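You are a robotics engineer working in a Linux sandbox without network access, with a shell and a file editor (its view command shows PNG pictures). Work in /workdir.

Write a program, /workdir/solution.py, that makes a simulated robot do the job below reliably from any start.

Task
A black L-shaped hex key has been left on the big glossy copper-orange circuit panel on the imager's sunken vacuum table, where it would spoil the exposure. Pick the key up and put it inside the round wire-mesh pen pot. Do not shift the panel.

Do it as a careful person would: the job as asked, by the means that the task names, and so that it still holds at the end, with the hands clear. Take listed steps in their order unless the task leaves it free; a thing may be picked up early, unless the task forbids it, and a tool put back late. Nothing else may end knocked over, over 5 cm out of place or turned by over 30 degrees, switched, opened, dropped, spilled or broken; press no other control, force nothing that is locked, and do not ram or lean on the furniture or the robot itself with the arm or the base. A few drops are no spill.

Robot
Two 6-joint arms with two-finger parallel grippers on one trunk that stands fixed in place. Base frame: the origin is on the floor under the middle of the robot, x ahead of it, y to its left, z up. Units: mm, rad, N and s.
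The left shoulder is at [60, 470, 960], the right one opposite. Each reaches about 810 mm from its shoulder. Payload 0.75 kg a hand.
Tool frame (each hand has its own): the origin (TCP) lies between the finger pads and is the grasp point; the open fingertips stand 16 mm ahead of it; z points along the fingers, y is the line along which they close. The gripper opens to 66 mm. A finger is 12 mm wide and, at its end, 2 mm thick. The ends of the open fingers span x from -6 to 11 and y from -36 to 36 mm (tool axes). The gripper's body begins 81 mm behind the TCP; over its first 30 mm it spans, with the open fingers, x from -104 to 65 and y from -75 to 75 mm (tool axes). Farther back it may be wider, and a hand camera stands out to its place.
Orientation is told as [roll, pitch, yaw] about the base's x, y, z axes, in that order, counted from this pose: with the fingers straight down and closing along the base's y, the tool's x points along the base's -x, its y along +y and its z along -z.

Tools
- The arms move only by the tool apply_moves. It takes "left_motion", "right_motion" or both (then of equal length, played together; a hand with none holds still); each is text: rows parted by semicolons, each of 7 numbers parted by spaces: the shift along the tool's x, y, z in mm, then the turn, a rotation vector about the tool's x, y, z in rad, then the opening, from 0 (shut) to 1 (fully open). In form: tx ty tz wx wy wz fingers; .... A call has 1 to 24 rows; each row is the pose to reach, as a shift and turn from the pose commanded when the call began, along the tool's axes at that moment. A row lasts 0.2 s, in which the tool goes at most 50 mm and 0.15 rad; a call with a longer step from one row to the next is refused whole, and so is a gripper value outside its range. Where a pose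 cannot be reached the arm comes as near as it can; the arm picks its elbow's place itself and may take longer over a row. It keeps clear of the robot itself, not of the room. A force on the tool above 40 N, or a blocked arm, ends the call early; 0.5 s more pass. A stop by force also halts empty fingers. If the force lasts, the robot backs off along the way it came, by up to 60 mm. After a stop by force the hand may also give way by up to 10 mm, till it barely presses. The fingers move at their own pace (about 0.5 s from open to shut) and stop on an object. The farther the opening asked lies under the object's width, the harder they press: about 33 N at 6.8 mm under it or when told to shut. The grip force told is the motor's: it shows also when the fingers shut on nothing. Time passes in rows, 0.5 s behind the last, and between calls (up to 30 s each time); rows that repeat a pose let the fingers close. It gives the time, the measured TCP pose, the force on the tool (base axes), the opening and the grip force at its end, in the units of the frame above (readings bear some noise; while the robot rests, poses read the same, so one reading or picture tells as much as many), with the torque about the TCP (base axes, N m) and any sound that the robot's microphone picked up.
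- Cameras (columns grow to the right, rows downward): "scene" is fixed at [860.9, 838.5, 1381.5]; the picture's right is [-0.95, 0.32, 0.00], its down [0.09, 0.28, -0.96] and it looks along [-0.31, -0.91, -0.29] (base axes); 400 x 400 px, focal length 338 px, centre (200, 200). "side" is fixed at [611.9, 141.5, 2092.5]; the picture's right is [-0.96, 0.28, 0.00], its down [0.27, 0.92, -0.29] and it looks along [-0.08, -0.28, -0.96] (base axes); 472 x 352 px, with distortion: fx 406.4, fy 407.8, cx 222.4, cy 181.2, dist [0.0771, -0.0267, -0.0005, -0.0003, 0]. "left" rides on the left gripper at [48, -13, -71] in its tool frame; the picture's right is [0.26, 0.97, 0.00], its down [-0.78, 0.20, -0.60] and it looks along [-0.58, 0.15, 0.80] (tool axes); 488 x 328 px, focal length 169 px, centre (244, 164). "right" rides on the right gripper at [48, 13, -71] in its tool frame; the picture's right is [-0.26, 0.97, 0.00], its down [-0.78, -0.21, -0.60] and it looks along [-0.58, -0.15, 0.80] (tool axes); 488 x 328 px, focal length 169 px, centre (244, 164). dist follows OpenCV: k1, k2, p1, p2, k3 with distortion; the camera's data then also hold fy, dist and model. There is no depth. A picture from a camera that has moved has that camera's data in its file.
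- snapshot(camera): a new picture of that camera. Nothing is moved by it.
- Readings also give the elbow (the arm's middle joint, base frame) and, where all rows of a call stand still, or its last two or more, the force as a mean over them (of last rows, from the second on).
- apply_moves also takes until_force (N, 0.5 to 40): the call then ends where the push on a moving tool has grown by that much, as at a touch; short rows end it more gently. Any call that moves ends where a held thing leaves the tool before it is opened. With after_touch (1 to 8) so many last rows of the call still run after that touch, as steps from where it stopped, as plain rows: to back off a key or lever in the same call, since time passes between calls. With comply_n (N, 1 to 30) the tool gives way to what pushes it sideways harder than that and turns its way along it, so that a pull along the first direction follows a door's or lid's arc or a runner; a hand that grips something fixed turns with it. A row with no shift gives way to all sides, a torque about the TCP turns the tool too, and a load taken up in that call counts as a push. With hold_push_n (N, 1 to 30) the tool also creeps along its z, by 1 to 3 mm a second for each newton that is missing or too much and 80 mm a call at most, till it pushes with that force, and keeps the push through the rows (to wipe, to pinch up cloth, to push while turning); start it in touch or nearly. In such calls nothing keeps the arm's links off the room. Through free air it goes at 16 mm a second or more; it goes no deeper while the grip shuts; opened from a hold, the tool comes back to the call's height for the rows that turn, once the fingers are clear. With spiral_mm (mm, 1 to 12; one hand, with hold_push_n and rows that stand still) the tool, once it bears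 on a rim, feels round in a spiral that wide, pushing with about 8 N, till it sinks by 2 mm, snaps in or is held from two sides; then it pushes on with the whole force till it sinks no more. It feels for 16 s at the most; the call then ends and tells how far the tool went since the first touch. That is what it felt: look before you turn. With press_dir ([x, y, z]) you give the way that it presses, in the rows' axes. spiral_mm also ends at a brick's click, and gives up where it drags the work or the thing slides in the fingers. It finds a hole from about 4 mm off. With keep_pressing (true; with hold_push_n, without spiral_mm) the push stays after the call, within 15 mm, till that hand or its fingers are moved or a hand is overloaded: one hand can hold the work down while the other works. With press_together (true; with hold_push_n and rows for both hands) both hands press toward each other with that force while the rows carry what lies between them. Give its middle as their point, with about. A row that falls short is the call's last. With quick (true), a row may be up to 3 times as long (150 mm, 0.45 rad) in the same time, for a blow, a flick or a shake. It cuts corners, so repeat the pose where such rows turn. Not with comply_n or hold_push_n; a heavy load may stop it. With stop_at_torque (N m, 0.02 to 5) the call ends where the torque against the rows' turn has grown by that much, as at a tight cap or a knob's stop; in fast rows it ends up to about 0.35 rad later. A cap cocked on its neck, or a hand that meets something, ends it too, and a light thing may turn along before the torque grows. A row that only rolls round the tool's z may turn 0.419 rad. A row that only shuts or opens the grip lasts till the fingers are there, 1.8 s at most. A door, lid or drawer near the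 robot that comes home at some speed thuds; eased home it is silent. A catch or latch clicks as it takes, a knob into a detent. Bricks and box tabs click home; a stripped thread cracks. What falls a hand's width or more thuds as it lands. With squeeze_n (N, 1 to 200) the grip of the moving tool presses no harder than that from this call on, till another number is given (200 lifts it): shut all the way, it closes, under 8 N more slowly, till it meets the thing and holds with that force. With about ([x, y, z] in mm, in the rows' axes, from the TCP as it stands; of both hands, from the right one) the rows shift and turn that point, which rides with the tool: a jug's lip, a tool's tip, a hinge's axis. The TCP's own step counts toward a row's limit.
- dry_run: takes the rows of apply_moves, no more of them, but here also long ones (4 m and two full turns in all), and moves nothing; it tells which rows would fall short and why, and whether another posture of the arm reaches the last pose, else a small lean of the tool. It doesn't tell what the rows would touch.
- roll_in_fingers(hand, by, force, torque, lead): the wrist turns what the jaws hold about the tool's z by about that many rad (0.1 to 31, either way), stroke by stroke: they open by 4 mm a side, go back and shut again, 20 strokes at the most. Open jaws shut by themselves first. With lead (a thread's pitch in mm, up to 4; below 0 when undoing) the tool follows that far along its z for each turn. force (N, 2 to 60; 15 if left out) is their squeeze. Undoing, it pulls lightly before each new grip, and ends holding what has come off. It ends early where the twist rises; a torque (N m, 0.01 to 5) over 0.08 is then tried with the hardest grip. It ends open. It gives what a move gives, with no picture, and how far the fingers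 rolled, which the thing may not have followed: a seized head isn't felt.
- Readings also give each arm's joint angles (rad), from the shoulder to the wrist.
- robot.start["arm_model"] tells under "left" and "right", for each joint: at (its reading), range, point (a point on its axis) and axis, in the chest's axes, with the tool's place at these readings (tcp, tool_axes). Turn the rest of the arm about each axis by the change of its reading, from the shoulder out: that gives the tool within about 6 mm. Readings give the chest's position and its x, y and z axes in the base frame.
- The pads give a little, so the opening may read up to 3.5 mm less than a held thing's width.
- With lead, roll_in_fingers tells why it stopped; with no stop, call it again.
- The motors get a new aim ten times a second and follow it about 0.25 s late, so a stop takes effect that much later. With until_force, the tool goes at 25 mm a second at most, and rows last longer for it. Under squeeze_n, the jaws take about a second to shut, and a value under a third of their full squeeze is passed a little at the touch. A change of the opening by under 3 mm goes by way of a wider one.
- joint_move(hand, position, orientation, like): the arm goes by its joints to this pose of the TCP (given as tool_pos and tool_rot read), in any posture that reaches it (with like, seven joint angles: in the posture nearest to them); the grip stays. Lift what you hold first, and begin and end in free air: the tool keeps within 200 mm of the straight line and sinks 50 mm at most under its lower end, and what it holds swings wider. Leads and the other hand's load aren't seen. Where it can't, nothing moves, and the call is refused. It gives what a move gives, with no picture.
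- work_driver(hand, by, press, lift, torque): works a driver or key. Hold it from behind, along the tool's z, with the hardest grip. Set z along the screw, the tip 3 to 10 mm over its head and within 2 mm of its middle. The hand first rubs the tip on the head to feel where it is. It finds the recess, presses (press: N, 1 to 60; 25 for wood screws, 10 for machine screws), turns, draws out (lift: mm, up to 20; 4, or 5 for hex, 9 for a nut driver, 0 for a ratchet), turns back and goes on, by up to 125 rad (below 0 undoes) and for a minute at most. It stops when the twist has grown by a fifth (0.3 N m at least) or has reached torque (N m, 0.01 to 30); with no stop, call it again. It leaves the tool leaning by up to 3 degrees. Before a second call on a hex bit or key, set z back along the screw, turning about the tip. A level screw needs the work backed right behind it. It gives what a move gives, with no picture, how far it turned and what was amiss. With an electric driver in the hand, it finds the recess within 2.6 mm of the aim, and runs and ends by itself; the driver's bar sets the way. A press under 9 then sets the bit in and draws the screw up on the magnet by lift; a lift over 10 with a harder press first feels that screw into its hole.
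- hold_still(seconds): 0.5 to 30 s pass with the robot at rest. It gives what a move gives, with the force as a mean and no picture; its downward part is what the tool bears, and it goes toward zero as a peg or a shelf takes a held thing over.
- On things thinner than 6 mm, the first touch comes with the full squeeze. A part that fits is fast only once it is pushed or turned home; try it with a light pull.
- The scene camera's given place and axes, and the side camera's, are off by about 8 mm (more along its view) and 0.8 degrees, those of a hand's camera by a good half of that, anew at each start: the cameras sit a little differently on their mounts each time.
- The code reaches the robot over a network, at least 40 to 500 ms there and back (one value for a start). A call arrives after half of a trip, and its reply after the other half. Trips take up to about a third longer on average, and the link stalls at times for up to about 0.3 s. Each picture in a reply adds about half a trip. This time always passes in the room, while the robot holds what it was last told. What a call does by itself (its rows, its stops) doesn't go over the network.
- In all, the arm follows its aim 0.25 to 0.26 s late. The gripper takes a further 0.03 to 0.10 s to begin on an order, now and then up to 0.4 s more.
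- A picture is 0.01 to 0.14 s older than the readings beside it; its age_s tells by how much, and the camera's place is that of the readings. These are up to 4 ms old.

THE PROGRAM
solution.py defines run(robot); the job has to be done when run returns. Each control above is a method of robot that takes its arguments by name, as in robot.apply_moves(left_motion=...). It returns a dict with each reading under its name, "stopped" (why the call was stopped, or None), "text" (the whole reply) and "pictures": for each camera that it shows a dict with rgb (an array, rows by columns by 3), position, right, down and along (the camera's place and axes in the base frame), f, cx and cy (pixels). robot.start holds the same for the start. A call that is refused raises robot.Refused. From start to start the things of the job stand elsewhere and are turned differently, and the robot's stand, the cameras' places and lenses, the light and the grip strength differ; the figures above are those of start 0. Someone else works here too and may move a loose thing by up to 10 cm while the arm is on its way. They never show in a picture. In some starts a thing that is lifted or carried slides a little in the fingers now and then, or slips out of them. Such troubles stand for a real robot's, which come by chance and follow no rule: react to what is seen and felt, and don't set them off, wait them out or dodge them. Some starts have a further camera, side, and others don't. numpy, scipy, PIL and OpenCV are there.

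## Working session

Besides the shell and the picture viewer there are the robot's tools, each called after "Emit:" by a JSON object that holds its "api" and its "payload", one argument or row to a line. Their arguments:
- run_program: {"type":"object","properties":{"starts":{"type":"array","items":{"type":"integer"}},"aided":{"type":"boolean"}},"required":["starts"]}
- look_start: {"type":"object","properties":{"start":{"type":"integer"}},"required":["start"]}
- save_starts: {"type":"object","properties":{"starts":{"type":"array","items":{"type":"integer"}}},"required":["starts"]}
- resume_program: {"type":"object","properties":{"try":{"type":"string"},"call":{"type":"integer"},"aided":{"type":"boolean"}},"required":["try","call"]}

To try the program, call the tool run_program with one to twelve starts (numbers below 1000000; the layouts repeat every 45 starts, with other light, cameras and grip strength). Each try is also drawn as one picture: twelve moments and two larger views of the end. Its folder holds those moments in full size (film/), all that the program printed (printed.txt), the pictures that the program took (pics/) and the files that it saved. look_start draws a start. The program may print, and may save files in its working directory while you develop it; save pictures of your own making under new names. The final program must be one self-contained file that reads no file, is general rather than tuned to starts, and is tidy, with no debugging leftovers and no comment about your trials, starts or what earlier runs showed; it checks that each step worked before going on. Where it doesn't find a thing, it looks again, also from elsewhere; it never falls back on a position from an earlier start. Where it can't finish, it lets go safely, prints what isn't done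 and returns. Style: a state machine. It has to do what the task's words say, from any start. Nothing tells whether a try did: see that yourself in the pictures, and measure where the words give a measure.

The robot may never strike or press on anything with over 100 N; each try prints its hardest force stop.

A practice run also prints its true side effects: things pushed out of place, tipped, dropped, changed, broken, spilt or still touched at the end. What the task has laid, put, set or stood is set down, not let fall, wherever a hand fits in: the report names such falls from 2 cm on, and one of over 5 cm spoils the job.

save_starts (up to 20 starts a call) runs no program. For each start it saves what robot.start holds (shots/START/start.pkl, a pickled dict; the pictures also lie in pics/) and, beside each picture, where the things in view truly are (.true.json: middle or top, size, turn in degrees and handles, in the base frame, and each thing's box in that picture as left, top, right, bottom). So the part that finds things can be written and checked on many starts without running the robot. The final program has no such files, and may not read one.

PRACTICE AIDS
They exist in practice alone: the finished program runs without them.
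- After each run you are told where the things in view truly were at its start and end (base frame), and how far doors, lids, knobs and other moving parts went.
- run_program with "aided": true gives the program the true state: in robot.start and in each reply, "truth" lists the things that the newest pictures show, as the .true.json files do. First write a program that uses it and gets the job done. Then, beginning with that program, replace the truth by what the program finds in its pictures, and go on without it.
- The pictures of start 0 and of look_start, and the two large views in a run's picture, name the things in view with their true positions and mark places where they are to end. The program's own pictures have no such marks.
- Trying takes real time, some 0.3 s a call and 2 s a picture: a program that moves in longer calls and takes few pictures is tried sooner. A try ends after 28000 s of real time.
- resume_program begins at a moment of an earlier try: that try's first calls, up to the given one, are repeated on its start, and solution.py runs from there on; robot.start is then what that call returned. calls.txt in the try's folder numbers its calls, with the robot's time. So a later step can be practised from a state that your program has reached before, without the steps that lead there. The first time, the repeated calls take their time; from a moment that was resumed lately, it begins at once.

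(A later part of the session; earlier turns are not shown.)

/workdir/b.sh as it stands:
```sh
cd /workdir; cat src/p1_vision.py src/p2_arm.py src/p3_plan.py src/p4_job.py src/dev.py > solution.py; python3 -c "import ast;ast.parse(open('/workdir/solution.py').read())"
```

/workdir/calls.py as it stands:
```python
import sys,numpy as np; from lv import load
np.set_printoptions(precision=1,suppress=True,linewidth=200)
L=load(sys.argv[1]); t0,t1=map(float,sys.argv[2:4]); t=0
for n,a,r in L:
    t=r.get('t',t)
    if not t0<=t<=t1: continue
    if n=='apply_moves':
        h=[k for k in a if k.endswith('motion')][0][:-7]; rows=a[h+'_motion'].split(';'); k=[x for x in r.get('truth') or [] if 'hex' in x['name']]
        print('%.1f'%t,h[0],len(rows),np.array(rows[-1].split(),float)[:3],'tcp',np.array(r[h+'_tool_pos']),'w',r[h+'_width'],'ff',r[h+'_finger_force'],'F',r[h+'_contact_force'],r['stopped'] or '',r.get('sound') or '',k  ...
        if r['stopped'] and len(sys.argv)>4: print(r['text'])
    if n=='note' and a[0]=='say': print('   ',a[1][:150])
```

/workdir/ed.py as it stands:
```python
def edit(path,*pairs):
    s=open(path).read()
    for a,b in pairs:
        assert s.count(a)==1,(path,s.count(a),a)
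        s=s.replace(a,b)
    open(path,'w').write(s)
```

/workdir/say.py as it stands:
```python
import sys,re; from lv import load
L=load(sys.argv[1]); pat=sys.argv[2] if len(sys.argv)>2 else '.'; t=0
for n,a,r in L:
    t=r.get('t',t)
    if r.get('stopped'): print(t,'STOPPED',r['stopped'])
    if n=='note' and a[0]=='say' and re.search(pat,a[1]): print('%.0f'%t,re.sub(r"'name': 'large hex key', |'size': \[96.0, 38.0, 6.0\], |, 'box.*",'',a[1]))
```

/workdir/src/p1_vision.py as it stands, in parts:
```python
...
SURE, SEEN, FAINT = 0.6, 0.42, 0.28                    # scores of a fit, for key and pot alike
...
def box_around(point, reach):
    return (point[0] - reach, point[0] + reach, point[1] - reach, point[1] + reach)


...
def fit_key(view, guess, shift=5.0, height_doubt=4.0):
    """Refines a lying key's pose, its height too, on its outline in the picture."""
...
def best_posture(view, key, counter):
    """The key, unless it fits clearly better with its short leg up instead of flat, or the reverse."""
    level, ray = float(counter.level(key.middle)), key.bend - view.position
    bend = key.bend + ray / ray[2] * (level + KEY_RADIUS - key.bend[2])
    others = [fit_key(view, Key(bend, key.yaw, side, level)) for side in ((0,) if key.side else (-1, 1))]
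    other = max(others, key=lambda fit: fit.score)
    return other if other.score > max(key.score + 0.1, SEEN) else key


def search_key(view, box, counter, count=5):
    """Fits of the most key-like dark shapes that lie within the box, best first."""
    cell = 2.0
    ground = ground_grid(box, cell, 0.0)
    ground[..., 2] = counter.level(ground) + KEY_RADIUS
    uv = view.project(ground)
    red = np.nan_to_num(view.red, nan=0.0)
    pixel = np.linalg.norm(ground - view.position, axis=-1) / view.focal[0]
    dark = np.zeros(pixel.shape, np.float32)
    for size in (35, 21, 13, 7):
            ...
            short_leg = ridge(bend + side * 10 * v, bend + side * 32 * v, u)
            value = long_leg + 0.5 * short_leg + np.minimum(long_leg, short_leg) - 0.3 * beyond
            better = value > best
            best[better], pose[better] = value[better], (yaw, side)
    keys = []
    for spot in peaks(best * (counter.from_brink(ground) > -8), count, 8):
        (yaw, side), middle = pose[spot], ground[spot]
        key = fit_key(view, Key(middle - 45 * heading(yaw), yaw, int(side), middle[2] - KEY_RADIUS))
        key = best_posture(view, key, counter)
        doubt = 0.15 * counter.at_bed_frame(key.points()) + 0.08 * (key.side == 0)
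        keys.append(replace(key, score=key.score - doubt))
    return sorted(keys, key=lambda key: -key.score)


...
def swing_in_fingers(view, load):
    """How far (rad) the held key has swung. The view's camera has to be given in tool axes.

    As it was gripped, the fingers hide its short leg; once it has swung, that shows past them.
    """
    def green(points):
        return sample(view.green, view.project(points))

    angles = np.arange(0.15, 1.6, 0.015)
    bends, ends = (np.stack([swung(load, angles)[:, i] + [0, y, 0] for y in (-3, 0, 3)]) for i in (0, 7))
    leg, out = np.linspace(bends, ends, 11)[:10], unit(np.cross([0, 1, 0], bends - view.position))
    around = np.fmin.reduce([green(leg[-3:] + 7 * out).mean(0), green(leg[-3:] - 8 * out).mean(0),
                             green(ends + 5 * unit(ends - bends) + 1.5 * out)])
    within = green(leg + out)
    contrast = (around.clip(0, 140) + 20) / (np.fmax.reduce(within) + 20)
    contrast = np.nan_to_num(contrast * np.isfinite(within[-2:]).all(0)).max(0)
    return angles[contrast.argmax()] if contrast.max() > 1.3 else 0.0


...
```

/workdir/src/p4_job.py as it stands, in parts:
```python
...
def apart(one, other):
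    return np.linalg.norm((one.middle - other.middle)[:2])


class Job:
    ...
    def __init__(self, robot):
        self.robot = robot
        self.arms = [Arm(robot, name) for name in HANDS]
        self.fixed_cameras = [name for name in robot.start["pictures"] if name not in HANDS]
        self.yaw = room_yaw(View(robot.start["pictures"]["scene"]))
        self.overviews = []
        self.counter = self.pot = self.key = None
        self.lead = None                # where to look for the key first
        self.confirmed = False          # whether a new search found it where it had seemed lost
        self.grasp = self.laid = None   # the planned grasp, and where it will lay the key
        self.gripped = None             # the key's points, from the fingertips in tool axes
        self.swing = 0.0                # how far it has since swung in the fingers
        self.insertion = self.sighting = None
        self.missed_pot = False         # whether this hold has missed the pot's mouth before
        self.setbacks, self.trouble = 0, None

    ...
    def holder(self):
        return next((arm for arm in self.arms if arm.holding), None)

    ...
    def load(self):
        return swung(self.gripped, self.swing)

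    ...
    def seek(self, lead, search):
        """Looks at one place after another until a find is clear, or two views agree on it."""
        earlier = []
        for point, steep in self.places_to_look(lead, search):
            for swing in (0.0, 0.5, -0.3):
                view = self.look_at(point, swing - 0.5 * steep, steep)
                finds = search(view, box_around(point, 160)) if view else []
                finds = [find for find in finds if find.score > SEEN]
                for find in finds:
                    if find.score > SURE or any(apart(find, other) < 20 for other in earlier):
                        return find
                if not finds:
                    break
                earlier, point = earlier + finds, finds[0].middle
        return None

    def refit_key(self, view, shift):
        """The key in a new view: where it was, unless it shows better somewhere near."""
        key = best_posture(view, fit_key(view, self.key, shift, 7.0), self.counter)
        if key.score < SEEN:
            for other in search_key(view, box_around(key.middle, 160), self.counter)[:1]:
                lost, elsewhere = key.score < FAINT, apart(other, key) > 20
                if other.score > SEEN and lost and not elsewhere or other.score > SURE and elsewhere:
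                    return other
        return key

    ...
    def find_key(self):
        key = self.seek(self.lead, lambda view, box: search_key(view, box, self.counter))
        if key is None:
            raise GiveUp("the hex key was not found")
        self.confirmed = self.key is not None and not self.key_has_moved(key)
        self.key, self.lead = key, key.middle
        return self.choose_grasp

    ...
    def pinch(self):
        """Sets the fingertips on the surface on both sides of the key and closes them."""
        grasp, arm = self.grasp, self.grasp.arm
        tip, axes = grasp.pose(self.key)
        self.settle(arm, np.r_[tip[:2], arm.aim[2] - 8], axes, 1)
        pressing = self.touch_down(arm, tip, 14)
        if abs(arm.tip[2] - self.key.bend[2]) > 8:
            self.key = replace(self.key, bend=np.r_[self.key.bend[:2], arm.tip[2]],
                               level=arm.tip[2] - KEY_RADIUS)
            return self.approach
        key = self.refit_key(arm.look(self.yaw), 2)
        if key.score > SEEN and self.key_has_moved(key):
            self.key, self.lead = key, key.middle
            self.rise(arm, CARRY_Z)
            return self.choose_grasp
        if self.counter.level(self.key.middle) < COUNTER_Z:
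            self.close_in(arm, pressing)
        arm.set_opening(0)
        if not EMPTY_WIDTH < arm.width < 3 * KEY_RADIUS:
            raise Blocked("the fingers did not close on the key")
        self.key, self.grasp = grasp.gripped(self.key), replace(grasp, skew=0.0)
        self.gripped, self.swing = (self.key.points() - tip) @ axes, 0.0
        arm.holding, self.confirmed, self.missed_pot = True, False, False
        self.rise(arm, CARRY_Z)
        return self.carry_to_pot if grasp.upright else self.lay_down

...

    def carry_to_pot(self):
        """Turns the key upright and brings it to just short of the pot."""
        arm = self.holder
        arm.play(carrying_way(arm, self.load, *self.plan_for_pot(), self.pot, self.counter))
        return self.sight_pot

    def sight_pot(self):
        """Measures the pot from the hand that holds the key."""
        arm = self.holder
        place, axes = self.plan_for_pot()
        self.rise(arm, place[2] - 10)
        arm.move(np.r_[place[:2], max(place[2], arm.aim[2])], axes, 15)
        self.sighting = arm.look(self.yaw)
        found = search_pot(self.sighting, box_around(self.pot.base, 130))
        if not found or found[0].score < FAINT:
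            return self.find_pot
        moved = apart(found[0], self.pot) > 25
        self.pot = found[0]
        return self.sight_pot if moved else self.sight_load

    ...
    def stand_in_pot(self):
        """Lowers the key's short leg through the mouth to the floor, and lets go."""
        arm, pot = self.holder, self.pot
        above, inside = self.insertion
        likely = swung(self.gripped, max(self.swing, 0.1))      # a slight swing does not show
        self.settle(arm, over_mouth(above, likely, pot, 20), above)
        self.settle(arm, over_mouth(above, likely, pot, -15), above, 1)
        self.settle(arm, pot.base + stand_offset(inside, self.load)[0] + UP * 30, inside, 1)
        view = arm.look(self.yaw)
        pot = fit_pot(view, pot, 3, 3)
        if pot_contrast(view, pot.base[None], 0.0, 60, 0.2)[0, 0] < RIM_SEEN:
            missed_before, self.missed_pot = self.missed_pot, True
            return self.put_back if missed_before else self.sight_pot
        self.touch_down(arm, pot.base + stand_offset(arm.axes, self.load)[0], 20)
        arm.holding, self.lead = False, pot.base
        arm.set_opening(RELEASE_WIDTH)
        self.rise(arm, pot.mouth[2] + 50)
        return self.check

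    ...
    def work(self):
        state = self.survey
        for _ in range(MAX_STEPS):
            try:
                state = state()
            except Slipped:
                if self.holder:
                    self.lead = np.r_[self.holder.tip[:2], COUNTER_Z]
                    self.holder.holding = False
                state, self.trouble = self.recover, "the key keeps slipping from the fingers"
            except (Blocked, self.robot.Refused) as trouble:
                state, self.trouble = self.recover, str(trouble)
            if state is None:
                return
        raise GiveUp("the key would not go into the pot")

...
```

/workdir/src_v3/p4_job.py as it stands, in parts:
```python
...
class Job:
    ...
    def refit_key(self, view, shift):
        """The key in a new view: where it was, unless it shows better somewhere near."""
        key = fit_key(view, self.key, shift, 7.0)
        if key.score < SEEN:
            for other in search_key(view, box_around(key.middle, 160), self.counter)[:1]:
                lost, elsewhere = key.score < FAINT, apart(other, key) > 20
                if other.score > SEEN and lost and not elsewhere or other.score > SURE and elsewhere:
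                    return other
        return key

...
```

```bash
cd /workdir && cat st.py; python3 calls.py 025_start60 95 190 | cut -c1-190 | head -70
```

```text
import sys,glob,os,pickle; from vw import *
out=[]
for run in sys.argv[2:]:
  for d in sorted(glob.glob('runs/'+run)):
    run=os.path.basename(d)
    for e in views(run):
        ks=[m for m in e['marks'] if m[0]=='key']; tr=e['truth'].get('large hex key')
        if not ks or not tr or e['cam'] not in HANDS or e.get('holding'): continue
        k=Key(ks[-1][1],ks[-1][2],ks[-1][3])
        if np.linalg.norm((k.middle-tr['centre'])[:2])>35: continue
        k.level=k.bend[2]-KEY_RADIUS if tr['tilt']!=90 else tr['centre'][2]-19; v=e['v']
        f=fit_key(v,k,5,5); ray=k.bend-v.position; b=k.bend+ray/ray[2]*(k.level+KEY_RADIUS-k.bend[2])
        s=fit_key(v,replace(k,side=0,bend=b),5,5)
        out.append((run,round(e['t']),tr['tilt']==90,round(f.score,2),round(s.score,2),round(np.linalg.norm(ray)),round(np.degrees(np.arccos(unit(ray*[1,1,0])@k.long_way))),s.bend.round(),round(np.degrees(s.yaw))))
pickle.dump(out,open(sys.argv[1],'wb'))
96.4 r 7 [-16.8 -44.7  13.7] tcp [ 471.4 -237.3 1105.4] w 66.0 ff 0.0 F [-12.9, -5.6, -7.9]   ([514.0, -145.0, 878.0], -81.0, 0)
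97.4 r 2 [14.8  4.1 36.9] tcp [ 475.2 -235.9 1067.1] w 66.0 ff 0.1 F [6.3, 3.3, 7.1]   ([514.0, -145.0, 878.0], -81.0, 0)
    search_key 1.2s near [ 509. -190.  873.] 100 -1 s0.42|[471. -63. 880.] 274 +0 s0.29|[478. -23. 881.] 266 +1 s0.22|[472. -49. 872.] 1 -1 s0.03|[471. -3
99.8 r 2 [-14.8  -4.1 -36.9] tcp [ 471.3 -236.1 1104.9] w 66.0 ff 0.1 F [-14.3, -5.8, -10.3]   ([514.0, -145.0, 878.0], -81.0, 0)
103.4 r 15 [ 227.8   63.5 -175.5] tcp [ 312.6 -469.4 1172.2] w 66.0 ff 0.1 F [11.1, 1.5, 6.8]   ([514.0, -145.0, 878.0], -81.0, 0)
106.5 l 12 [-161.7 -387.9   50.8] tcp [ 463.3   83.6 1101.2] w 66.0 ff 0.1 F [-15.1, 16.7, -11.4]   ([514.0, -145.0, 878.0], -81.0, 0)
107.5 l 2 [15.8 -2.3 36.7] tcp [ 466.9   79.3 1045. ] w 66.0 ff 0.1 F [20.0, -18.6, 8.0]   ([514.0, -145.0, 878.0], -81.0, 0)
    search_key 1.2s near [482.  12. 874.] 267 +1 s0.30|[479.  14. 881.] 2 -1 s0.23|[479. -16. 876.] 269 +1 s0.08|[477. -15. 879.] 359 -1 s0.07|[568.  10. 
109.9 l 2 [-15.8   2.3 -36.7] tcp [ 463.5   79.7 1098.9] w 66.0 ff 0.1 F [-17.6, 18.3, -12.9]   ([514.0, -145.0, 878.0], -81.0, 0)
112.9 l 12 [ 333.6  152.5 -211.7] tcp [ 314.7  470.1 1170.9] w 66.0 ff 0.0 F [11.5, -1.4, 6.2]   ([514.0, -145.0, 878.0], -81.0, 0)
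115.9 r 12 [-175.1  375.5   47.3] tcp [ 462.6  -94.2 1108.5] w 66.0 ff 0.0 F [-16.7, -20.5, -13.2]   ([514.0, -145.0, 878.0], -81.0, 0)
116.9 r 2 [ 6.5 11.4 40.7] tcp [ 472.6  -80.7 1075.2] w 66.0 ff 0.0 F [2.9, 2.8, 7.3]   ([514.0, -145.0, 878.0], -81.0, 0)
    search_key 1.1s near [ 510. -186.  874.] 96 -1 s0.27|[561.  -8. 879.] 4 -1 s0.10|[503.  -8. 879.] 4 +1 s0.00|[652.  -8. 879.] 4 -1 s-0.16|[485.  23. 8
119.2 r 2 [ -6.5 -11.4 -40.7] tcp [ 464.   -87.4 1097.4] w 66.0 ff 0.1 F [-9.7, -12.9, -11.6]   ([514.0, -145.0, 878.0], -81.0, 0)
120.7 r 4 [ 19.8 -71.7  -1.3] tcp [ 466.2 -158.3 1090.5] w 66.0 ff 0.1 F [22.4, 20.3, 12.3]   ([514.0, -145.0, 878.0], -81.0, 0)
121.8 r 2 [10.   3.5 38.6] tcp [ 466.1 -161.1 1049.9] w 66.0 ff 0.0 F [20.1, 19.3, 8.9]   ([514.0, -145.0, 878.0], -81.0, 0)
    search_key 1.1s near [ 510. -189.  877.] 99 -1 s0.35|[479.  17. 878.] 268 +1 s0.30|[478. -11. 877.] 2 +1 s0.25|[ 478. -189.  879.] 3 +1 s0.24|[482.  -
124.1 r 2 [-10.   -3.5 -38.6] tcp [ 463.5 -162.8 1107.6] w 66.0 ff 0.0 F [-19.0, -16.6, -14.3]   ([514.0, -145.0, 878.0], -81.0, 0)
126.7 r 10 [ 185.7 -281.1  -97.1] tcp [ 313.7 -468.4 1172.7] w 66.0 ff 0.2 F [12.6, 1.5, 9.6]   ([514.0, -145.0, 878.0], -81.0, 0)
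130.7 l 17 [-195.9 -338.9   59.8] tcp [ 496.9  129.4 1101.4] w 66.0 ff 0.1 F [-20.5, 12.5, -12.1]   ([514.0, -145.0, 878.0], -81.0, 0)
131.7 l 2 [19.8 -1.7 34.7] tcp [ 500.3  127.2 1055.1] w 66.0 ff 0.0 F [15.4, -10.1, 7.4]   ([514.0, -145.0, 878.0], -81.0, 0)
    search_key 1.1s near [471.  33. 899.] 268 +1 s0.39|[468.  10. 872.] 273 +1 s0.37|[469.   6. 872.] 3 -1 s0.33|[469.  34. 899.] 359 -1 s0.12|[675.  69. 
134.1 l 2 [-19.8   1.7 -34.7] tcp [ 496.5  128.2 1104.5] w 66.0 ff 0.1 F [-20.6, 12.4, -12.2]   ([514.0, -145.0, 878.0], -81.0, 0)
138.1 l 17 [ 289.4  -99.8 -251.3] tcp [ 314.   466.1 1174.4] w 66.0 ff 0.1 F [9.5, -0.9, 6.4]   ([514.0, -145.0, 878.0], -81.0, 0)
141.1 r 12 [-205.   365.2   54.2] tcp [ 493.9 -101.9 1105.2] w 66.0 ff 0.0 F [-12.9, -16.9, -8.2]   ([514.0, -145.0, 878.0], -81.0, 0)
142.1 r 2 [26.6  3.5 29.6] tcp [ 495.5  -96.8 1067.1] w 66.0 ff 0.2 F [5.6, 7.1, 7.0]   ([514.0, -145.0, 878.0], -81.0, 0)
    search_key 1.1s near [651. -32. 875.] 359 -1 s0.03|[639.  -3. 877.] 175 +1 s-0.07|[579.   7. 870.] 355 +1 s-0.17|[566.  29. 873.] 3 -1 s-0.19|[654.  -
144.4 r 2 [-26.6  -3.5 -29.6] tcp [ 494.3  -98.7 1104. ] w 66.0 ff 0.0 F [-13.0, -15.6, -8.7]   ([514.0, -145.0, 878.0], -81.0, 0)
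146.0 r 5 [ -23.3 -152.1   38.2] tcp [ 559.7 -243.7 1106.8] w 66.0 ff 0.2 F [-21.9, -12.5, -13.4]   ([514.0, -145.0, 878.0], -81.0, 0)
147.0 r 2 [19.7  3.1 34.7] tcp [ 563.2 -241.6 1053.9] w 66.0 ff 0.0 F [19.1, 11.2, 6.6]   ([514.0, -145.0, 878.0], -81.0, 0)
    search_key 1.2s near [ 734. -416.  877.] 140 +1 s0.13|[ 713. -124.  878.] 282 -1 s0.11|[ 636. -112.  880.] 266 +1 s0.09|[ 634. -130.  876.] 3 -1 s0.07
149.3 r 2 [-19.7  -3.1 -34.7] tcp [ 559.9 -243.5 1103.1] w 66.0 ff 0.0 F [-19.5, -12.3, -11.4]   ([514.0, -145.0, 878.0], -81.0, 0)
151.3 r 7 [125.  133.6 -82.9] tcp [ 423.  -100.8 1107.1] w 66.0 ff 0.2 F [-14.6, -19.4, -14.6]   ([514.0, -145.0, 878.0], -81.0, 0)
152.3 r 2 [12.9  4.3 37.6] tcp [ 424.4  -95.6 1055.6] w 66.0 ff 0.1 F [15.0, 18.9, 8.6]   ([514.0, -145.0, 878.0], -81.0, 0)
    search_key 1.1s near [ 510. -189.  880.] 102 -1 s0.43|[481.  -5. 883.] 357 -1 s0.11|[491.  54. 871.] 266 +1 s0.10|[521.  -9. 878.] 4 -1 s0.06|[645.  2
    STATE choose_grasp
    relay 0.9s [ 410. -140.  903.] 92 -1 s0.00
    grasp right S22 1 19 0 False comfort 1.0
    STATE approach
155.5 r 2 [-12.9  -4.3 -37.6] tcp [ 419.6  -98.8 1107.7] w 66.0 ff 0.1 F [-13.8, -19.4, -13.1]   ([514.0, -145.0, 878.0], -81.0, 0)
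157.1 r 5 [ -45.7 -113.4   28.4] tcp [ 507.1 -185.3 1090.7] w 33.9 ff 0.1 F [22.5, 17.2, 11.5]   ([514.0, -145.0, 878.0], -81.0, 0)
158.9 r 6 [ 41.    9.5 100.5] tcp [ 506.2 -186.5  987. ] w 33.9 ff 0.1 F [13.1, 9.9, 3.7]   ([514.0, -145.0, 878.0], -81.0, 0)
    refit [ 508. -187.  877.] 97 -1 s0.64 TRUE [514.0, -145.0, 878.0] yaw -81.0 tilt 0
161.1 r 6 [12.1  6.1 60.2] tcp [ 517.1 -183.4  941.2] w 33.9 ff 0.0 F [-3.1, -3.2, 2.6]   ([514.0, -145.0, 878.0], -81.0, 0)
    refit [ 507. -187.  880.] 99 -1 s0.56 TRUE [514.0, -145.0, 878.0] yaw -81.0 tilt 0
162.2 r 1 [-1.   0.3 -2.7] tcp [ 515.7 -181.5  939.5] w 33.9 ff 0.1 F [-3.8, -0.8, 0.9]   ([514.0, -145.0, 878.0], -81.0, 0)
163.0 r 1 [-1.5 -2.7  0.9] tcp [ 517.7 -184.6  939.3] w 33.9 ff 0.0 F [-13.3, -8.3, -2.0]   ([514.0, -145.0, 878.0], -81.0, 0)
    refit [ 507. -187.  879.] 98 -1 s0.45 TRUE [514.0, -145.0, 878.0] yaw -81.0 tilt 0
    STATE pinch
164.1 r 1 [-3.9  2.7  9.8] tcp [ 523.7 -182.9  931.6] w 33.9 ff 0.1 F [-15.5, -11.4, 0.0]   ([514.0, -145.0, 878.0], -81.0, 0)
164.9 r 1 [-3.1 -0.1  1.2] tcp [ 527.  -180.6  932. ] w 33.9 ff 0.0 F [-17.1, -12.4, -2.7]   ([514.0, -145.0, 878.0], -81.0, 0)
166.5 r 5 [ 9.5  0.9 23. ] tcp [ 529.  -180.1  912.5] w 33.9 ff 0.1 F [1.9, 2.6, 6.5]   ([514.0, -145.0, 878.0], -81.0, 0)
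167.3 r 1 [ 2.2 -0.6  1.9] tcp [ 527.1 -181.4  908. ] w 33.9 ff 0.0 F [3.5, 4.1, 6.0]   ([514.0, -145.0, 878.0], -81.0, 0)
168.1 r 1 [ 1.1 -0.2  2.3] tcp [ 527.5 -181.3  907.3] w 33.9 ff 0.1 F [2.9, 2.5, 5.8]   ([514.0, -145.0, 878.0], -81.0, 0)
168.9 r 1 [ 1.4 -0.2  2.2] tcp [ 527.2 -181.9  903.8] w 33.9 ff 0.1 F [1.5, 2.7, 6.4]   ([514.0, -145.0, 878.0], -81.0, 0)
169.7 r 1 [1.2 0.1 2.2] tcp [ 526.8 -182.1  902.3] w 33.9 ff 0.1 F [2.2, 2.9, 6.8]   ([514.0, -145.0, 878.0], -81.0, 0)
170.5 r 1 [1.  0.1 2.3] tcp [ 526.7 -182.7  898.8] w 33.9 ff 0.1 F [2.5, 2.5, 7.1]   ([514.0, -145.0, 878.0], -81.0, 0)
171.3 r 1 [0.9 0.2 2.3] tcp [ 527.2 -182.6  895.6] w 33.9 ff 0.0 F [1.8, 2.1, 6.1]   ([514.0, -145.0, 878.0], -81.0, 0)
172.1 r 1 [0.9 0.2 2.3] tcp [ 527.5 -182.9  894. ] w 33.9 ff 0.0 F [5.6, 4.4, 9.5]   ([514.0, -145.0, 878.0], -81.0, 0)
172.9 r 1 [0.9 0.2 2.3] tcp [ 527.9 -182.6  894. ] w 33.9 ff 0.2 F [3.9, 3.3, 10.5]   ([514.0, -145.0, 878.0], -81.0, 0)
173.7 r 1 [0.9 0.2 2.3] tcp [ 528.5 -182.3  893.9] w 33.9 ff 0.4 F [2.0, 2.4, 11.5]   ([514.0, -145.0, 878.0], -81.0, 0)
174.7 r 2 [-3.5 -1.  -9. ] tcp [ 527.4 -183.2  894.2] w 34.2 ff 0.2 F [-5.3, -2.6, 0.6]   ([514.0, -145.0, 878.0], -81.0, 0)
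    touched [ 0.7 -0.8  0.6] F [-5.3, -2.6, 0.6]
    search_key 1.2s near [ 505. -187.  875.] 98 -1 s0.23|[ 486. -199.  883.] 270 +1 s0.12|[ 525. -261.  880.] 168 +1 s0.06|[ 529. -248.  880.] 256 +1 s0.0
    refit [ 505. -187.  875.] 99 -1 s0.37 TRUE [514.0, -145.0, 878.0] yaw -81.0 tilt 0
177.0 r 1 [-0.7 -0.2 -1.9] tcp [ 526.9 -183.7  894.2] w 34.2 ff 0.6 F [-4.0, -1.8, 0.3]   ([514.0, -145.0, 878.0], -81.0, 0)
177.8 r 1 [-1.  -0.  -1.7] tcp [ 525.7 -185.   893.9] w 33.9 ff 0.1 F [-11.5, -7.5, -1.9]   ([514.0, -145.0, 878.0], -81.0, 0)
178.6 r 1 [-1.8  0.5 -1.5] tcp [ 526.  -184.7  895.1] w 33.9 ff 0.0 F [-12.9, -10.5, -3.6]   ([514.0, -145.0, 878.0], -81.0, 0)
180.4 r 3 [0. 0. 0.] tcp [ 526.6 -183.6  897.5] w 8.1 ff 0.2 F [-12.6, -8.8, -1.8]   ([516.0, -147.0, 878.0], -82.0, 0)
182.0 r 5 [ 6.4  0.4 12.2] tcp [ 528.1 -183.   893.9] w 7.8 ff 0.1 F [7.6, 6.4, 13.2]   ([516.0, -147.0, 878.0], -82.0, 0)
```

```bash
cd /workdir && python3 say.py 025_start60 'search_key|STATE' | cut -c1-170 | head -24; python3 vw.py 025_start60:25:160
```

```text
0 STATE survey
14 STATE find_pot
25 STATE find_key
25 search_key 2.9s wide [529. -63. 877.] 2 +1 s0.23|[439.   7. 901.] 279 +1 s-0.10|[474. -57. 877.] 261 +1 s-0.12|[468. -84. 873.] 39 +1 s-0.13|[432. -62. 900.] 70 -1 s-0
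25 search_key 3.1s wide [ 584. -178.  877.] 88 -1 s0.72|[350. 264. 903.] 45 +1 s0.26|[466.  16. 878.] 355 -1 s0.04|[477. -20. 878.] 263 +1 s-0.24|[474. -19. 880.] 360 -1 
25 search_key 2.9s wide [340. 452. 903.] 276 +1 s0.32|[582. 212. 901.] 303 +1 s0.30|[593. 186. 900.] 309 +1 s0.16|[731. 181. 900.] 132 +1 s0.15|[725. 209. 900.] 247 -1 s0
25 search_key 3.0s wide [ 589. -170.  876.] 91 -1 s0.86|[ 812. -368.  877.] 133 +0 s0.54|[697. 197. 900.] 143 +1 s0.07|[687. 224. 899.] 262 -1 s0.04|[696. 190. 902.] 236 
25 search_key 3.1s wide [ 589. -173.  876.] 89 -1 s0.69|[745. -12. 879.] 267 +1 s-0.00|[749. -13. 876.] 176 +1 s-0.04|[743. -14. 877.] 5 -1 s-0.11|[813.  22. 878.] 186 -1
25 search_key 2.9s wide [ 593. -174.  876.] 90 -1 s0.71|[712.  15. 877.] 175 -1 s-0.06|[510.  -6. 873.] 359 +1 s-0.10|[505.  21. 874.] 2 -1 s-0.25|[695.  -4. 876.] 184 -1
50 search_key 1.3s near [ 589. -172.  876.] 90 -1 s0.66|[474. -11. 877.] 5 +1 s0.30|[473.  26. 877.] 355 -1 s0.23|[474.  59. 871.] 270 +1 s0.19|[470.  24. 876.] 274 +1 s0
50 STATE choose_grasp
50 STATE approach
61 search_key 1.3s near [670. -71. 873.] 211 -1 s0.31|[638. -33. 883.] 21 -1 s0.12|[ 678. -131.  879.] 256 -1 s0.07|[673.  19. 872.] 347 -1 s-0.02|[ 618. -259.  887.] 62 
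61 STATE find_key
70 search_key 1.1s near [473.  26. 877.] 355 -1 s0.28|[470. -11. 877.] 5 -1 s0.25|[470.  54. 874.] 271 +1 s0.21|[470.  -7. 874.] 277 +0 s0.20|[470.  23. 877.] 274 +1 s0.1
76 search_key 1.1s near [ 511. -190.  876.] 98 -1 s0.31|[524.  27. 876.] 356 -1 s-0.01|[539.  -6. 873.] 6 +1 s-0.03|[675.  30. 875.] 185 -1 s-0.03|[662. -11. 879.] 173 -1
76 search_key 2.8s wide [529. -65. 876.] 4 +1 s0.19|[458. -85. 875.] 32 -1 s-0.02|[438.   7. 901.] 277 +1 s-0.11|[ 472. -152.  876.] 263 +1 s-0.13|[473. -59. 875.] 259 +1
76 search_key 2.9s wide [ 505. -196.  877.] 100 -1 s0.13|[467.  16. 877.] 355 -1 s0.03|[ 474. -161.  877.] 96 +1 s-0.21|[476. -21. 876.] 263 +1 s-0.32|[472. -16. 879.] 35
87 search_key 1.3s near [473.  17. 881.] 271 +1 s0.28|[475.  27. 873.] 356 -1 s0.28|[475. -15. 883.] 5 +1 s0.27|[471.  16. 881.] 273 +0 s0.24|[472.  42. 878.] 3 -1 s0.15
92 search_key 1.2s near [ 508. -189.  877.] 100 -1 s0.44|[676. -64. 880.] 208 +1 s0.26|[482. -20. 884.] 3 +1 s-0.04|[ 493. -139.  881.] 355 +1 s-0.06|[ 483. -194.  880.] 
97 search_key 1.2s near [ 509. -190.  873.] 100 -1 s0.42|[471. -63. 880.] 274 +0 s0.29|[478. -23. 881.] 266 +1 s0.22|[472. -49. 872.] 1 -1 s0.03|[471. -31. 883.] 8 -1 s-0
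108 search_key 1.2s near [482.  12. 874.] 267 +1 s0.30|[479.  14. 881.] 2 -1 s0.23|[479. -16. 876.] 269 +1 s0.08|[477. -15. 879.] 359 -1 s0.07|[568.  10. 875.] 4 -1 s-0.0
117 search_key 1.1s near [ 510. -186.  874.] 96 -1 s0.27|[561.  -8. 879.] 4 -1 s0.10|[503.  -8. 879.] 4 +1 s0.00|[652.  -8. 879.] 4 -1 s-0.16|[485.  23. 875.] 2 -1 s-0.24
122 search_key 1.1s near [ 510. -189.  877.] 99 -1 s0.35|[479.  17. 878.] 268 +1 s0.30|[478. -11. 877.] 2 +1 s0.25|[ 478. -189.  879.] 3 +1 s0.24|[482.  -5. 871.] 267 +1 
```

View /workdir/v/a.png

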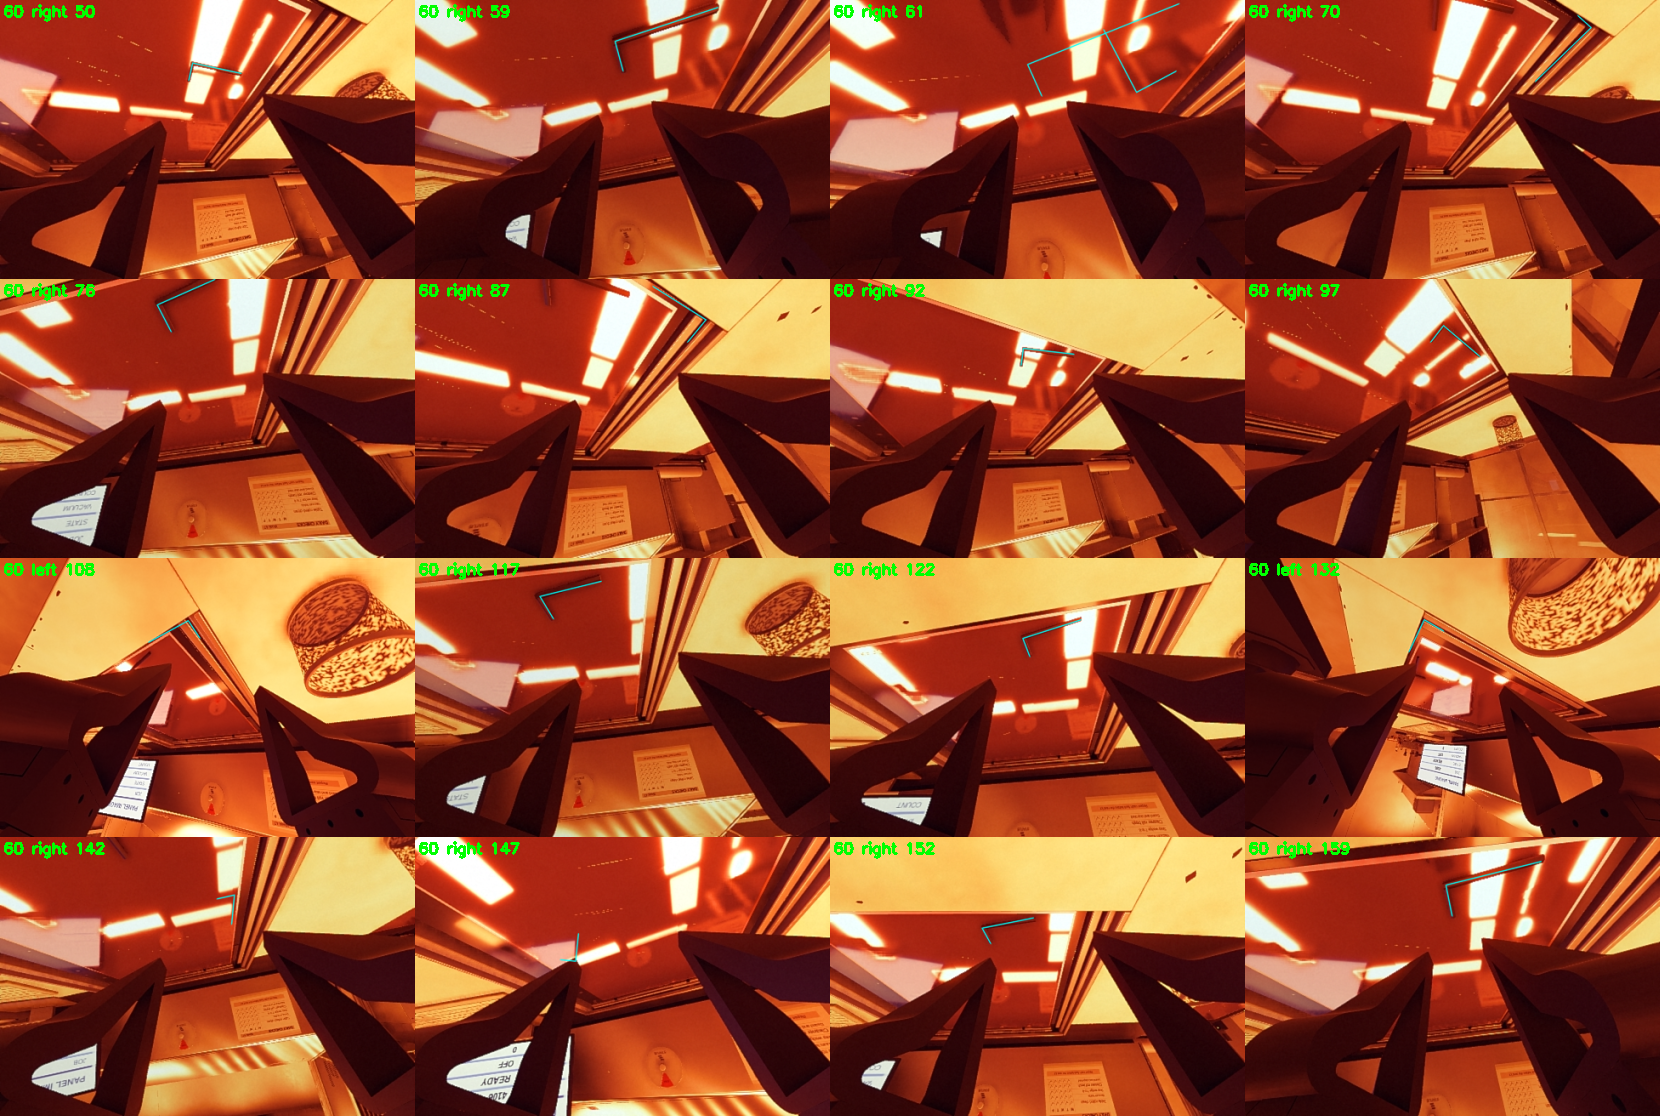

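```bash
cd /workdir && (OMP_NUM_THREADS=1 timeout 500 python3 st.py s2.pkl '025_start[45]*' & OMP_NUM_THREADS=1 timeout 500 python3 st.py s3.pkl '025_start[67]*'; wait); python3 - <<'E'
import pickle,numpy as np
D=sum((pickle.load(open('s%d.pkl'%i,'rb')) for i in range(4)),[])
print(len(D))
for d in D:
    if d[2]: print('STAND',d[:7])
for d in D:
    if not d[2] and d[4]>d[3]+0.05 and d[4]>0.4: print('flat',d[:7])
E
```

```text
829
STAND ('020_start6', 112, True, 0.29, 0.72, 277, 60)
STAND ('020_start6', 117, True, 0.75, 0.74, 289, 83)
STAND ('020_start6', 125, True, 0.72, 0.77, 165, 103)
STAND ('020_start6', 127, True, 0.6, 0.73, 118, 101)
STAND ('020_start6', 128, True, 0.61, 0.71, 116, 100)
STAND ('020_start6', 139, True, 0.44, 0.72, 78, 103)
STAND ('020_start6', 159, True, 0.33, 0.71, 265, 62)
STAND ('020_start6', 164, True, 0.79, 0.77, 266, 95)
STAND ('020_start6', 171, True, 0.76, 0.77, 172, 98)
STAND ('020_start6', 173, True, 0.61, 0.73, 118, 102)
STAND ('020_start6', 174, True, 0.58, 0.7, 117, 102)
STAND ('020_start6', 185, True, 0.4, 0.72, 80, 105)
STAND ('020_start6', 210, True, 0.79, 0.77, 269, 94)
STAND ('020_start6', 218, True, 0.74, 0.76, 165, 101)
STAND ('020_start6', 220, True, 0.61, 0.75, 118, 103)
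STAND ('020_start6', 222, True, 0.55, 0.71, 117, 103)
STAND ('020_start6', 229, True, 0.49, 0.74, 78, 99)
STAND ('020_start6', 249, True, 0.28, 0.7, 260, 59)
STAND ('020_start6', 254, True, 0.79, 0.77, 270, 94)
STAND ('020_start6', 262, True, 0.74, 0.76, 172, 101)
STAND ('020_start6', 264, True, 0.58, 0.72, 116, 101)
STAND ('020_start6', 265, True, 0.56, 0.72, 117, 104)
STAND ('020_start6', 275, True, 0.49, 0.7, 79, 99)
STAND ('020_start6', 300, True, 0.78, 0.77, 268, 94)
STAND ('020_start6', 308, True, 0.74, 0.74, 161, 100)
STAND ('020_start6', 310, True, 0.59, 0.74, 115, 104)
STAND ('020_start6', 312, True, 0.55, 0.74, 114, 103)
STAND ('020_start6', 322, True, 0.52, 0.74, 80, 103)
STAND ('020_start6', 342, True, 0.32, 0.7, 261, 60)
STAND ('020_start6', 347, True, 0.77, 0.76, 271, 93)
STAND ('020_start6', 355, True, 0.72, 0.74, 168, 102)
STAND ('020_start6', 357, True, 0.58, 0.74, 113, 101)
STAND ('020_start6', 358, True, 0.6, 0.74, 116, 104)
STAND ('020_start6', 369, True, 0.52, 0.73, 81, 102)
STAND ('020_start6', 388, True, 0.4, 0.71, 270, 55)
STAND ('020_start6', 393, True, 0.77, 0.76, 268, 94)
STAND ('020_start6', 401, True, 0.62, 0.73, 193, 101)
STAND ('020_start6', 404, True, 0.5, 0.68, 121, 101)
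STAND ('020_start6', 405, True, 0.36, 0.56, 120, 105)
STAND ('020_start6', 421, True, 0.36, 0.51, 180, 103)
STAND ('020_start6', 424, True, 0.58, 0.73, 114, 104)
STAND ('020_start6', 426, True, 0.62, 0.7, 118, 105)
STAND ('020_start6', 437, True, 0.48, 0.67, 85, 109)
STAND ('020_start6', 458, True, 0.27, 0.69, 261, 56)
STAND ('020_start6', 462, True, 0.78, 0.76, 270, 92)
STAND ('020_start6', 470, True, 0.69, 0.74, 160, 103)
STAND ('020_start6', 473, True, 0.57, 0.74, 116, 104)
STAND ('020_start6', 474, True, 0.62, 0.73, 116, 105)
STAND ('020_start6', 486, True, 0.47, 0.66, 83, 106)
STAND ('022_start6', 113, True, 0.3, 0.71, 271, 65)
STAND ('022_start6', 118, True, 0.74, 0.76, 278, 97)
STAND ('022_start6', 126, True, 0.76, 0.77, 176, 97)
STAND ('022_start6', 128, True, 0.61, 0.71, 119, 103)
STAND ('022_start6', 130, True, 0.57, 0.73, 115, 99)
STAND ('022_start6', 141, True, 0.39, 0.69, 76, 99)
STAND ('022_start6', 161, True, 0.34, 0.7, 264, 61)
STAND ('022_start6', 166, True, 0.78, 0.77, 267, 95)
STAND ('022_start6', 177, True, 0.34, 0.61, 166, 11)
STAND ('022_start6', 180, True, 0.43, 0.53, 105, 1)
STAND ('022_start6', 182, True, 0.27, 0.56, 84, 20)
STAND ('022_start6', 195, True, 0.77, 0.78, 259, 98)
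STAND ('022_start6', 205, True, 0.33, 0.6, 142, 13)
STAND ('022_start6', 209, True, 0.42, 0.51, 111, 7)
STAND ('022_start6', 211, True, 0.42, 0.58, 108, 2)
STAND ('022_start6', 226, True, 0.27, 0.65, 53, 20)
STAND ('022_start6', 249, True, 0.31, 0.68, 242, 54)
STAND ('022_start6', 254, True, 0.73, 0.78, 261, 80)
STAND ('022_start6', 264, True, 0.41, 0.55, 163, 11)
STAND ('022_start6', 267, True, 0.33, 0.47, 105, 11)
STAND ('022_start6', 270, True, 0.26, 0.42, 117, 19)
STAND ('022_start6', 278, True, 0.33, 0.67, 245, 55)
STAND ('022_start6', 283, True, 0.74, 0.77, 261, 85)
STAND ('022_start6', 291, True, 0.73, 0.75, 168, 102)
STAND ('022_start6', 293, True, 0.59, 0.73, 116, 98)
STAND ('022_start6', 295, True, 0.54, 0.71, 116, 104)
STAND ('022_start6', 308, True, 0.45, 0.75, 78, 99)
STAND ('022_start6', 327, True, 0.42, 0.32, 303, 150)
STAND ('022_start6', 332, True, 0.77, 0.77, 272, 84)
STAND ('022_start6', 342, True, 0.43, 0.56, 161, 9)
STAND ('022_start6', 344, True, 0.33, 0.46, 107, 12)
STAND ('022_start6', 347, True, 0.25, 0.45, 101, 10)
STAND ('022_start6', 355, True, 0.34, 0.67, 248, 55)
STAND ('022_start6', 360, True, 0.74, 0.76, 261, 83)
STAND ('022_start6', 370, True, 0.42, 0.55, 165, 11)
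STAND ('022_start6', 372, True, 0.29, 0.47, 102, 10)
STAND ('022_start6', 374, True, 0.25, 0.4, 94, 10)
STAND ('022_start6', 382, True, 0.33, 0.68, 251, 47)
STAND ('022_start6', 387, True, 0.72, 0.75, 262, 83)
STAND ('022_start6', 396, True, 0.41, 0.6, 161, 10)
STAND ('022_start6', 399, True, 0.33, 0.43, 108, 11)
STAND ('022_start6', 401, True, 0.23, 0.41, 101, 10)
STAND ('022_start6', 409, True, 0.32, 0.67, 251, 48)
STAND ('022_start6', 414, True, 0.74, 0.77, 262, 83)
STAND ('022_start6', 424, True, 0.38, 0.57, 152, 11)
STAND ('022_start6', 427, True, 0.31, 0.43, 105, 11)
STAND ('022_start6', 430, True, 0.27, 0.41, 120, 20)
STAND ('022_start6', 438, True, 0.34, 0.69, 246, 51)
STAND ('022_start6', 442, True, 0.74, 0.77, 266, 81)
STAND ('022_start6', 452, True, 0.43, 0.56, 161, 9)
STAND ('022_start6', 455, True, 0.31, 0.44, 106, 11)
STAND ('022_start6', 457, True, 0.29, 0.39, 97, 10)
STAND ('022_start6', 470, True, 0.74, 0.76, 264, 83)
STAND ('022_start6', 479, True, 0.4, 0.53, 167, 11)
STAND ('022_start6', 482, True, 0.33, 0.44, 104, 12)
STAND ('022_start6', 484, True, 0.29, 0.45, 120, 19)
STAND ('022_start6', 496, True, 0.28, 0.4, 72, 15)
STAND ('022_start6', 528, True, 0.44, 0.85, 147, 9)
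STAND ('022_start6', 541, True, 0.38, 0.83, 237, 179)
STAND ('022_start6', 545, True, 0.4, 0.86, 198, 177)
STAND ('022_start6', 546, True, 0.39, 0.81, 200, 177)
STAND ('022_start6', 566, True, 0.41, 0.83, 257, 176)
STAND ('022_start6', 569, True, 0.39, 0.83, 200, 177)
STAND ('022_start6', 571, True, 0.4, 0.81, 197, 177)
STAND ('022_start6', 581, True, 0.36, 0.5, 168, 177)
flat ('010_start4', 68, False, 0.43, 0.51, 131, 103)
flat ('025_start53', 61, False, 0.39, 0.49, 159, 99)
flat ('025_start60', 175, False, 0.34, 0.44, 79, 101)
```

```bash
cd /workdir && rm -rf src_v4 && cp -r src src_v4 && python3 - <<'E'
from ed import edit
edit('src/p1_vision.py',
("def search_key(view, box, counter, count=5):\n    \"\"\"Fits of the most key-like dark shapes that lie within the box, best first.\"\"\"",
 "def search_key(view, box, counter, fallen, count=5):\n    \"\"\"Fits of the most key-like dark shapes that lie within the box, best first.\n\n    Only a key that has fallen may have its short leg up.\n    \"\"\""),
("        key = best_posture(view, key, counter)\n        doubt", "        key = best_posture(view, key, counter) if fallen else key\n        doubt"),
("    return other if other.score > max(key.score + 0.1, SEEN) else key", "    return other if other.score > max(key.score + (0.12 if key.side else 0.06), SEEN) else key"),
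("np.arange(0.15, 1.6, 0.015)", "np.arange(0.15, 0.9, 0.015)"),
("contrast.max() > 1.3 else", "contrast.max() > 1.35 else"),
)
edit('src/p4_job.py',
("        self.confirmed = False ", "        self.fallen = False             # whether it may have come to rest other than flat\n        self.confirmed = False "),
('''        """Looks at one place after another until a find is clear, or two views agree on it."""''',
 '''        """Looks at one place after another until a find is clear, in one view or in several."""'''),
('''                finds = [find for find in finds if find.score > SEEN]
                for find in finds:
                    if find.score > SURE or any(apart(find, other) < 20 for other in earlier):
                        return find
                if not finds:
                    break
                earlier, point = earlier + finds, finds[0].middle
        return None
''','''                finds = [find for find in finds if find.score > FAINT]
                for find in finds:
                    backing = sum(other.score - FAINT for other in earlier if apart(find, other) < 20)
                    if find.score + backing > SURE:
                        return find
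                earlier += finds
                if not finds or finds[0].score < SEEN:
                    break
                point = finds[0].middle
        return None

    def search_key(self, view, box):
        return search_key(view, box, self.counter, self.fallen)
'''),
('''        key = best_posture(view, fit_key(view, self.key, shift, 7.0), self.counter)
''','''        key = fit_key(view, self.key, shift, 7.0)
        if self.fallen:
            key = best_posture(view, key, self.counter)
'''),
("search_key(view, box_around(key.middle, 160), self.counter)[:1]", "self.search_key(view, box_around(key.middle, 160))[:1]"),
("self.seek(self.lead, lambda view, box: search_key(view, box, self.counter))", "self.seek(self.lead, self.search_key)"),
("        arm.holding, self.confirmed, self.missed_pot = True, False, False\n",
 "        arm.holding, self.fallen = True, self.key.side == 0\n        self.confirmed = self.missed_pot = False\n"),
('''        if not found or found[0].score < FAINT:
            return self.find_pot
''','''        if not found or found[0].score < FAINT:
            return self.after_miss(self.find_pot)
'''),
('''            missed_before, self.missed_pot = self.missed_pot, True
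            return self.put_back if missed_before else self.sight_pot
''','''            return self.after_miss(self.sight_pot)
'''),
('''    def carry_to_pot(self):''','''    def after_miss(self, retry):
        """The pot is tried for twice with one grip; then the key is gripped afresh."""
        missed_before, self.missed_pot = self.missed_pot, True
        return self.put_back if missed_before else retry

    def carry_to_pot(self):'''),
("                    self.holder.holding = False\n", "                    self.holder.holding, self.fallen = False, True\n"),
("        arm.holding, self.lead = False, pot.base\n", "        arm.holding, self.lead, self.fallen = False, pot.base, True\n"),
("whether this hold has missed the pot's mouth before", "whether the pot has been missed with this grip"),
)
E
bash b.sh; grep -n "fallen" solution.py | wc -l
```

```text
9
```

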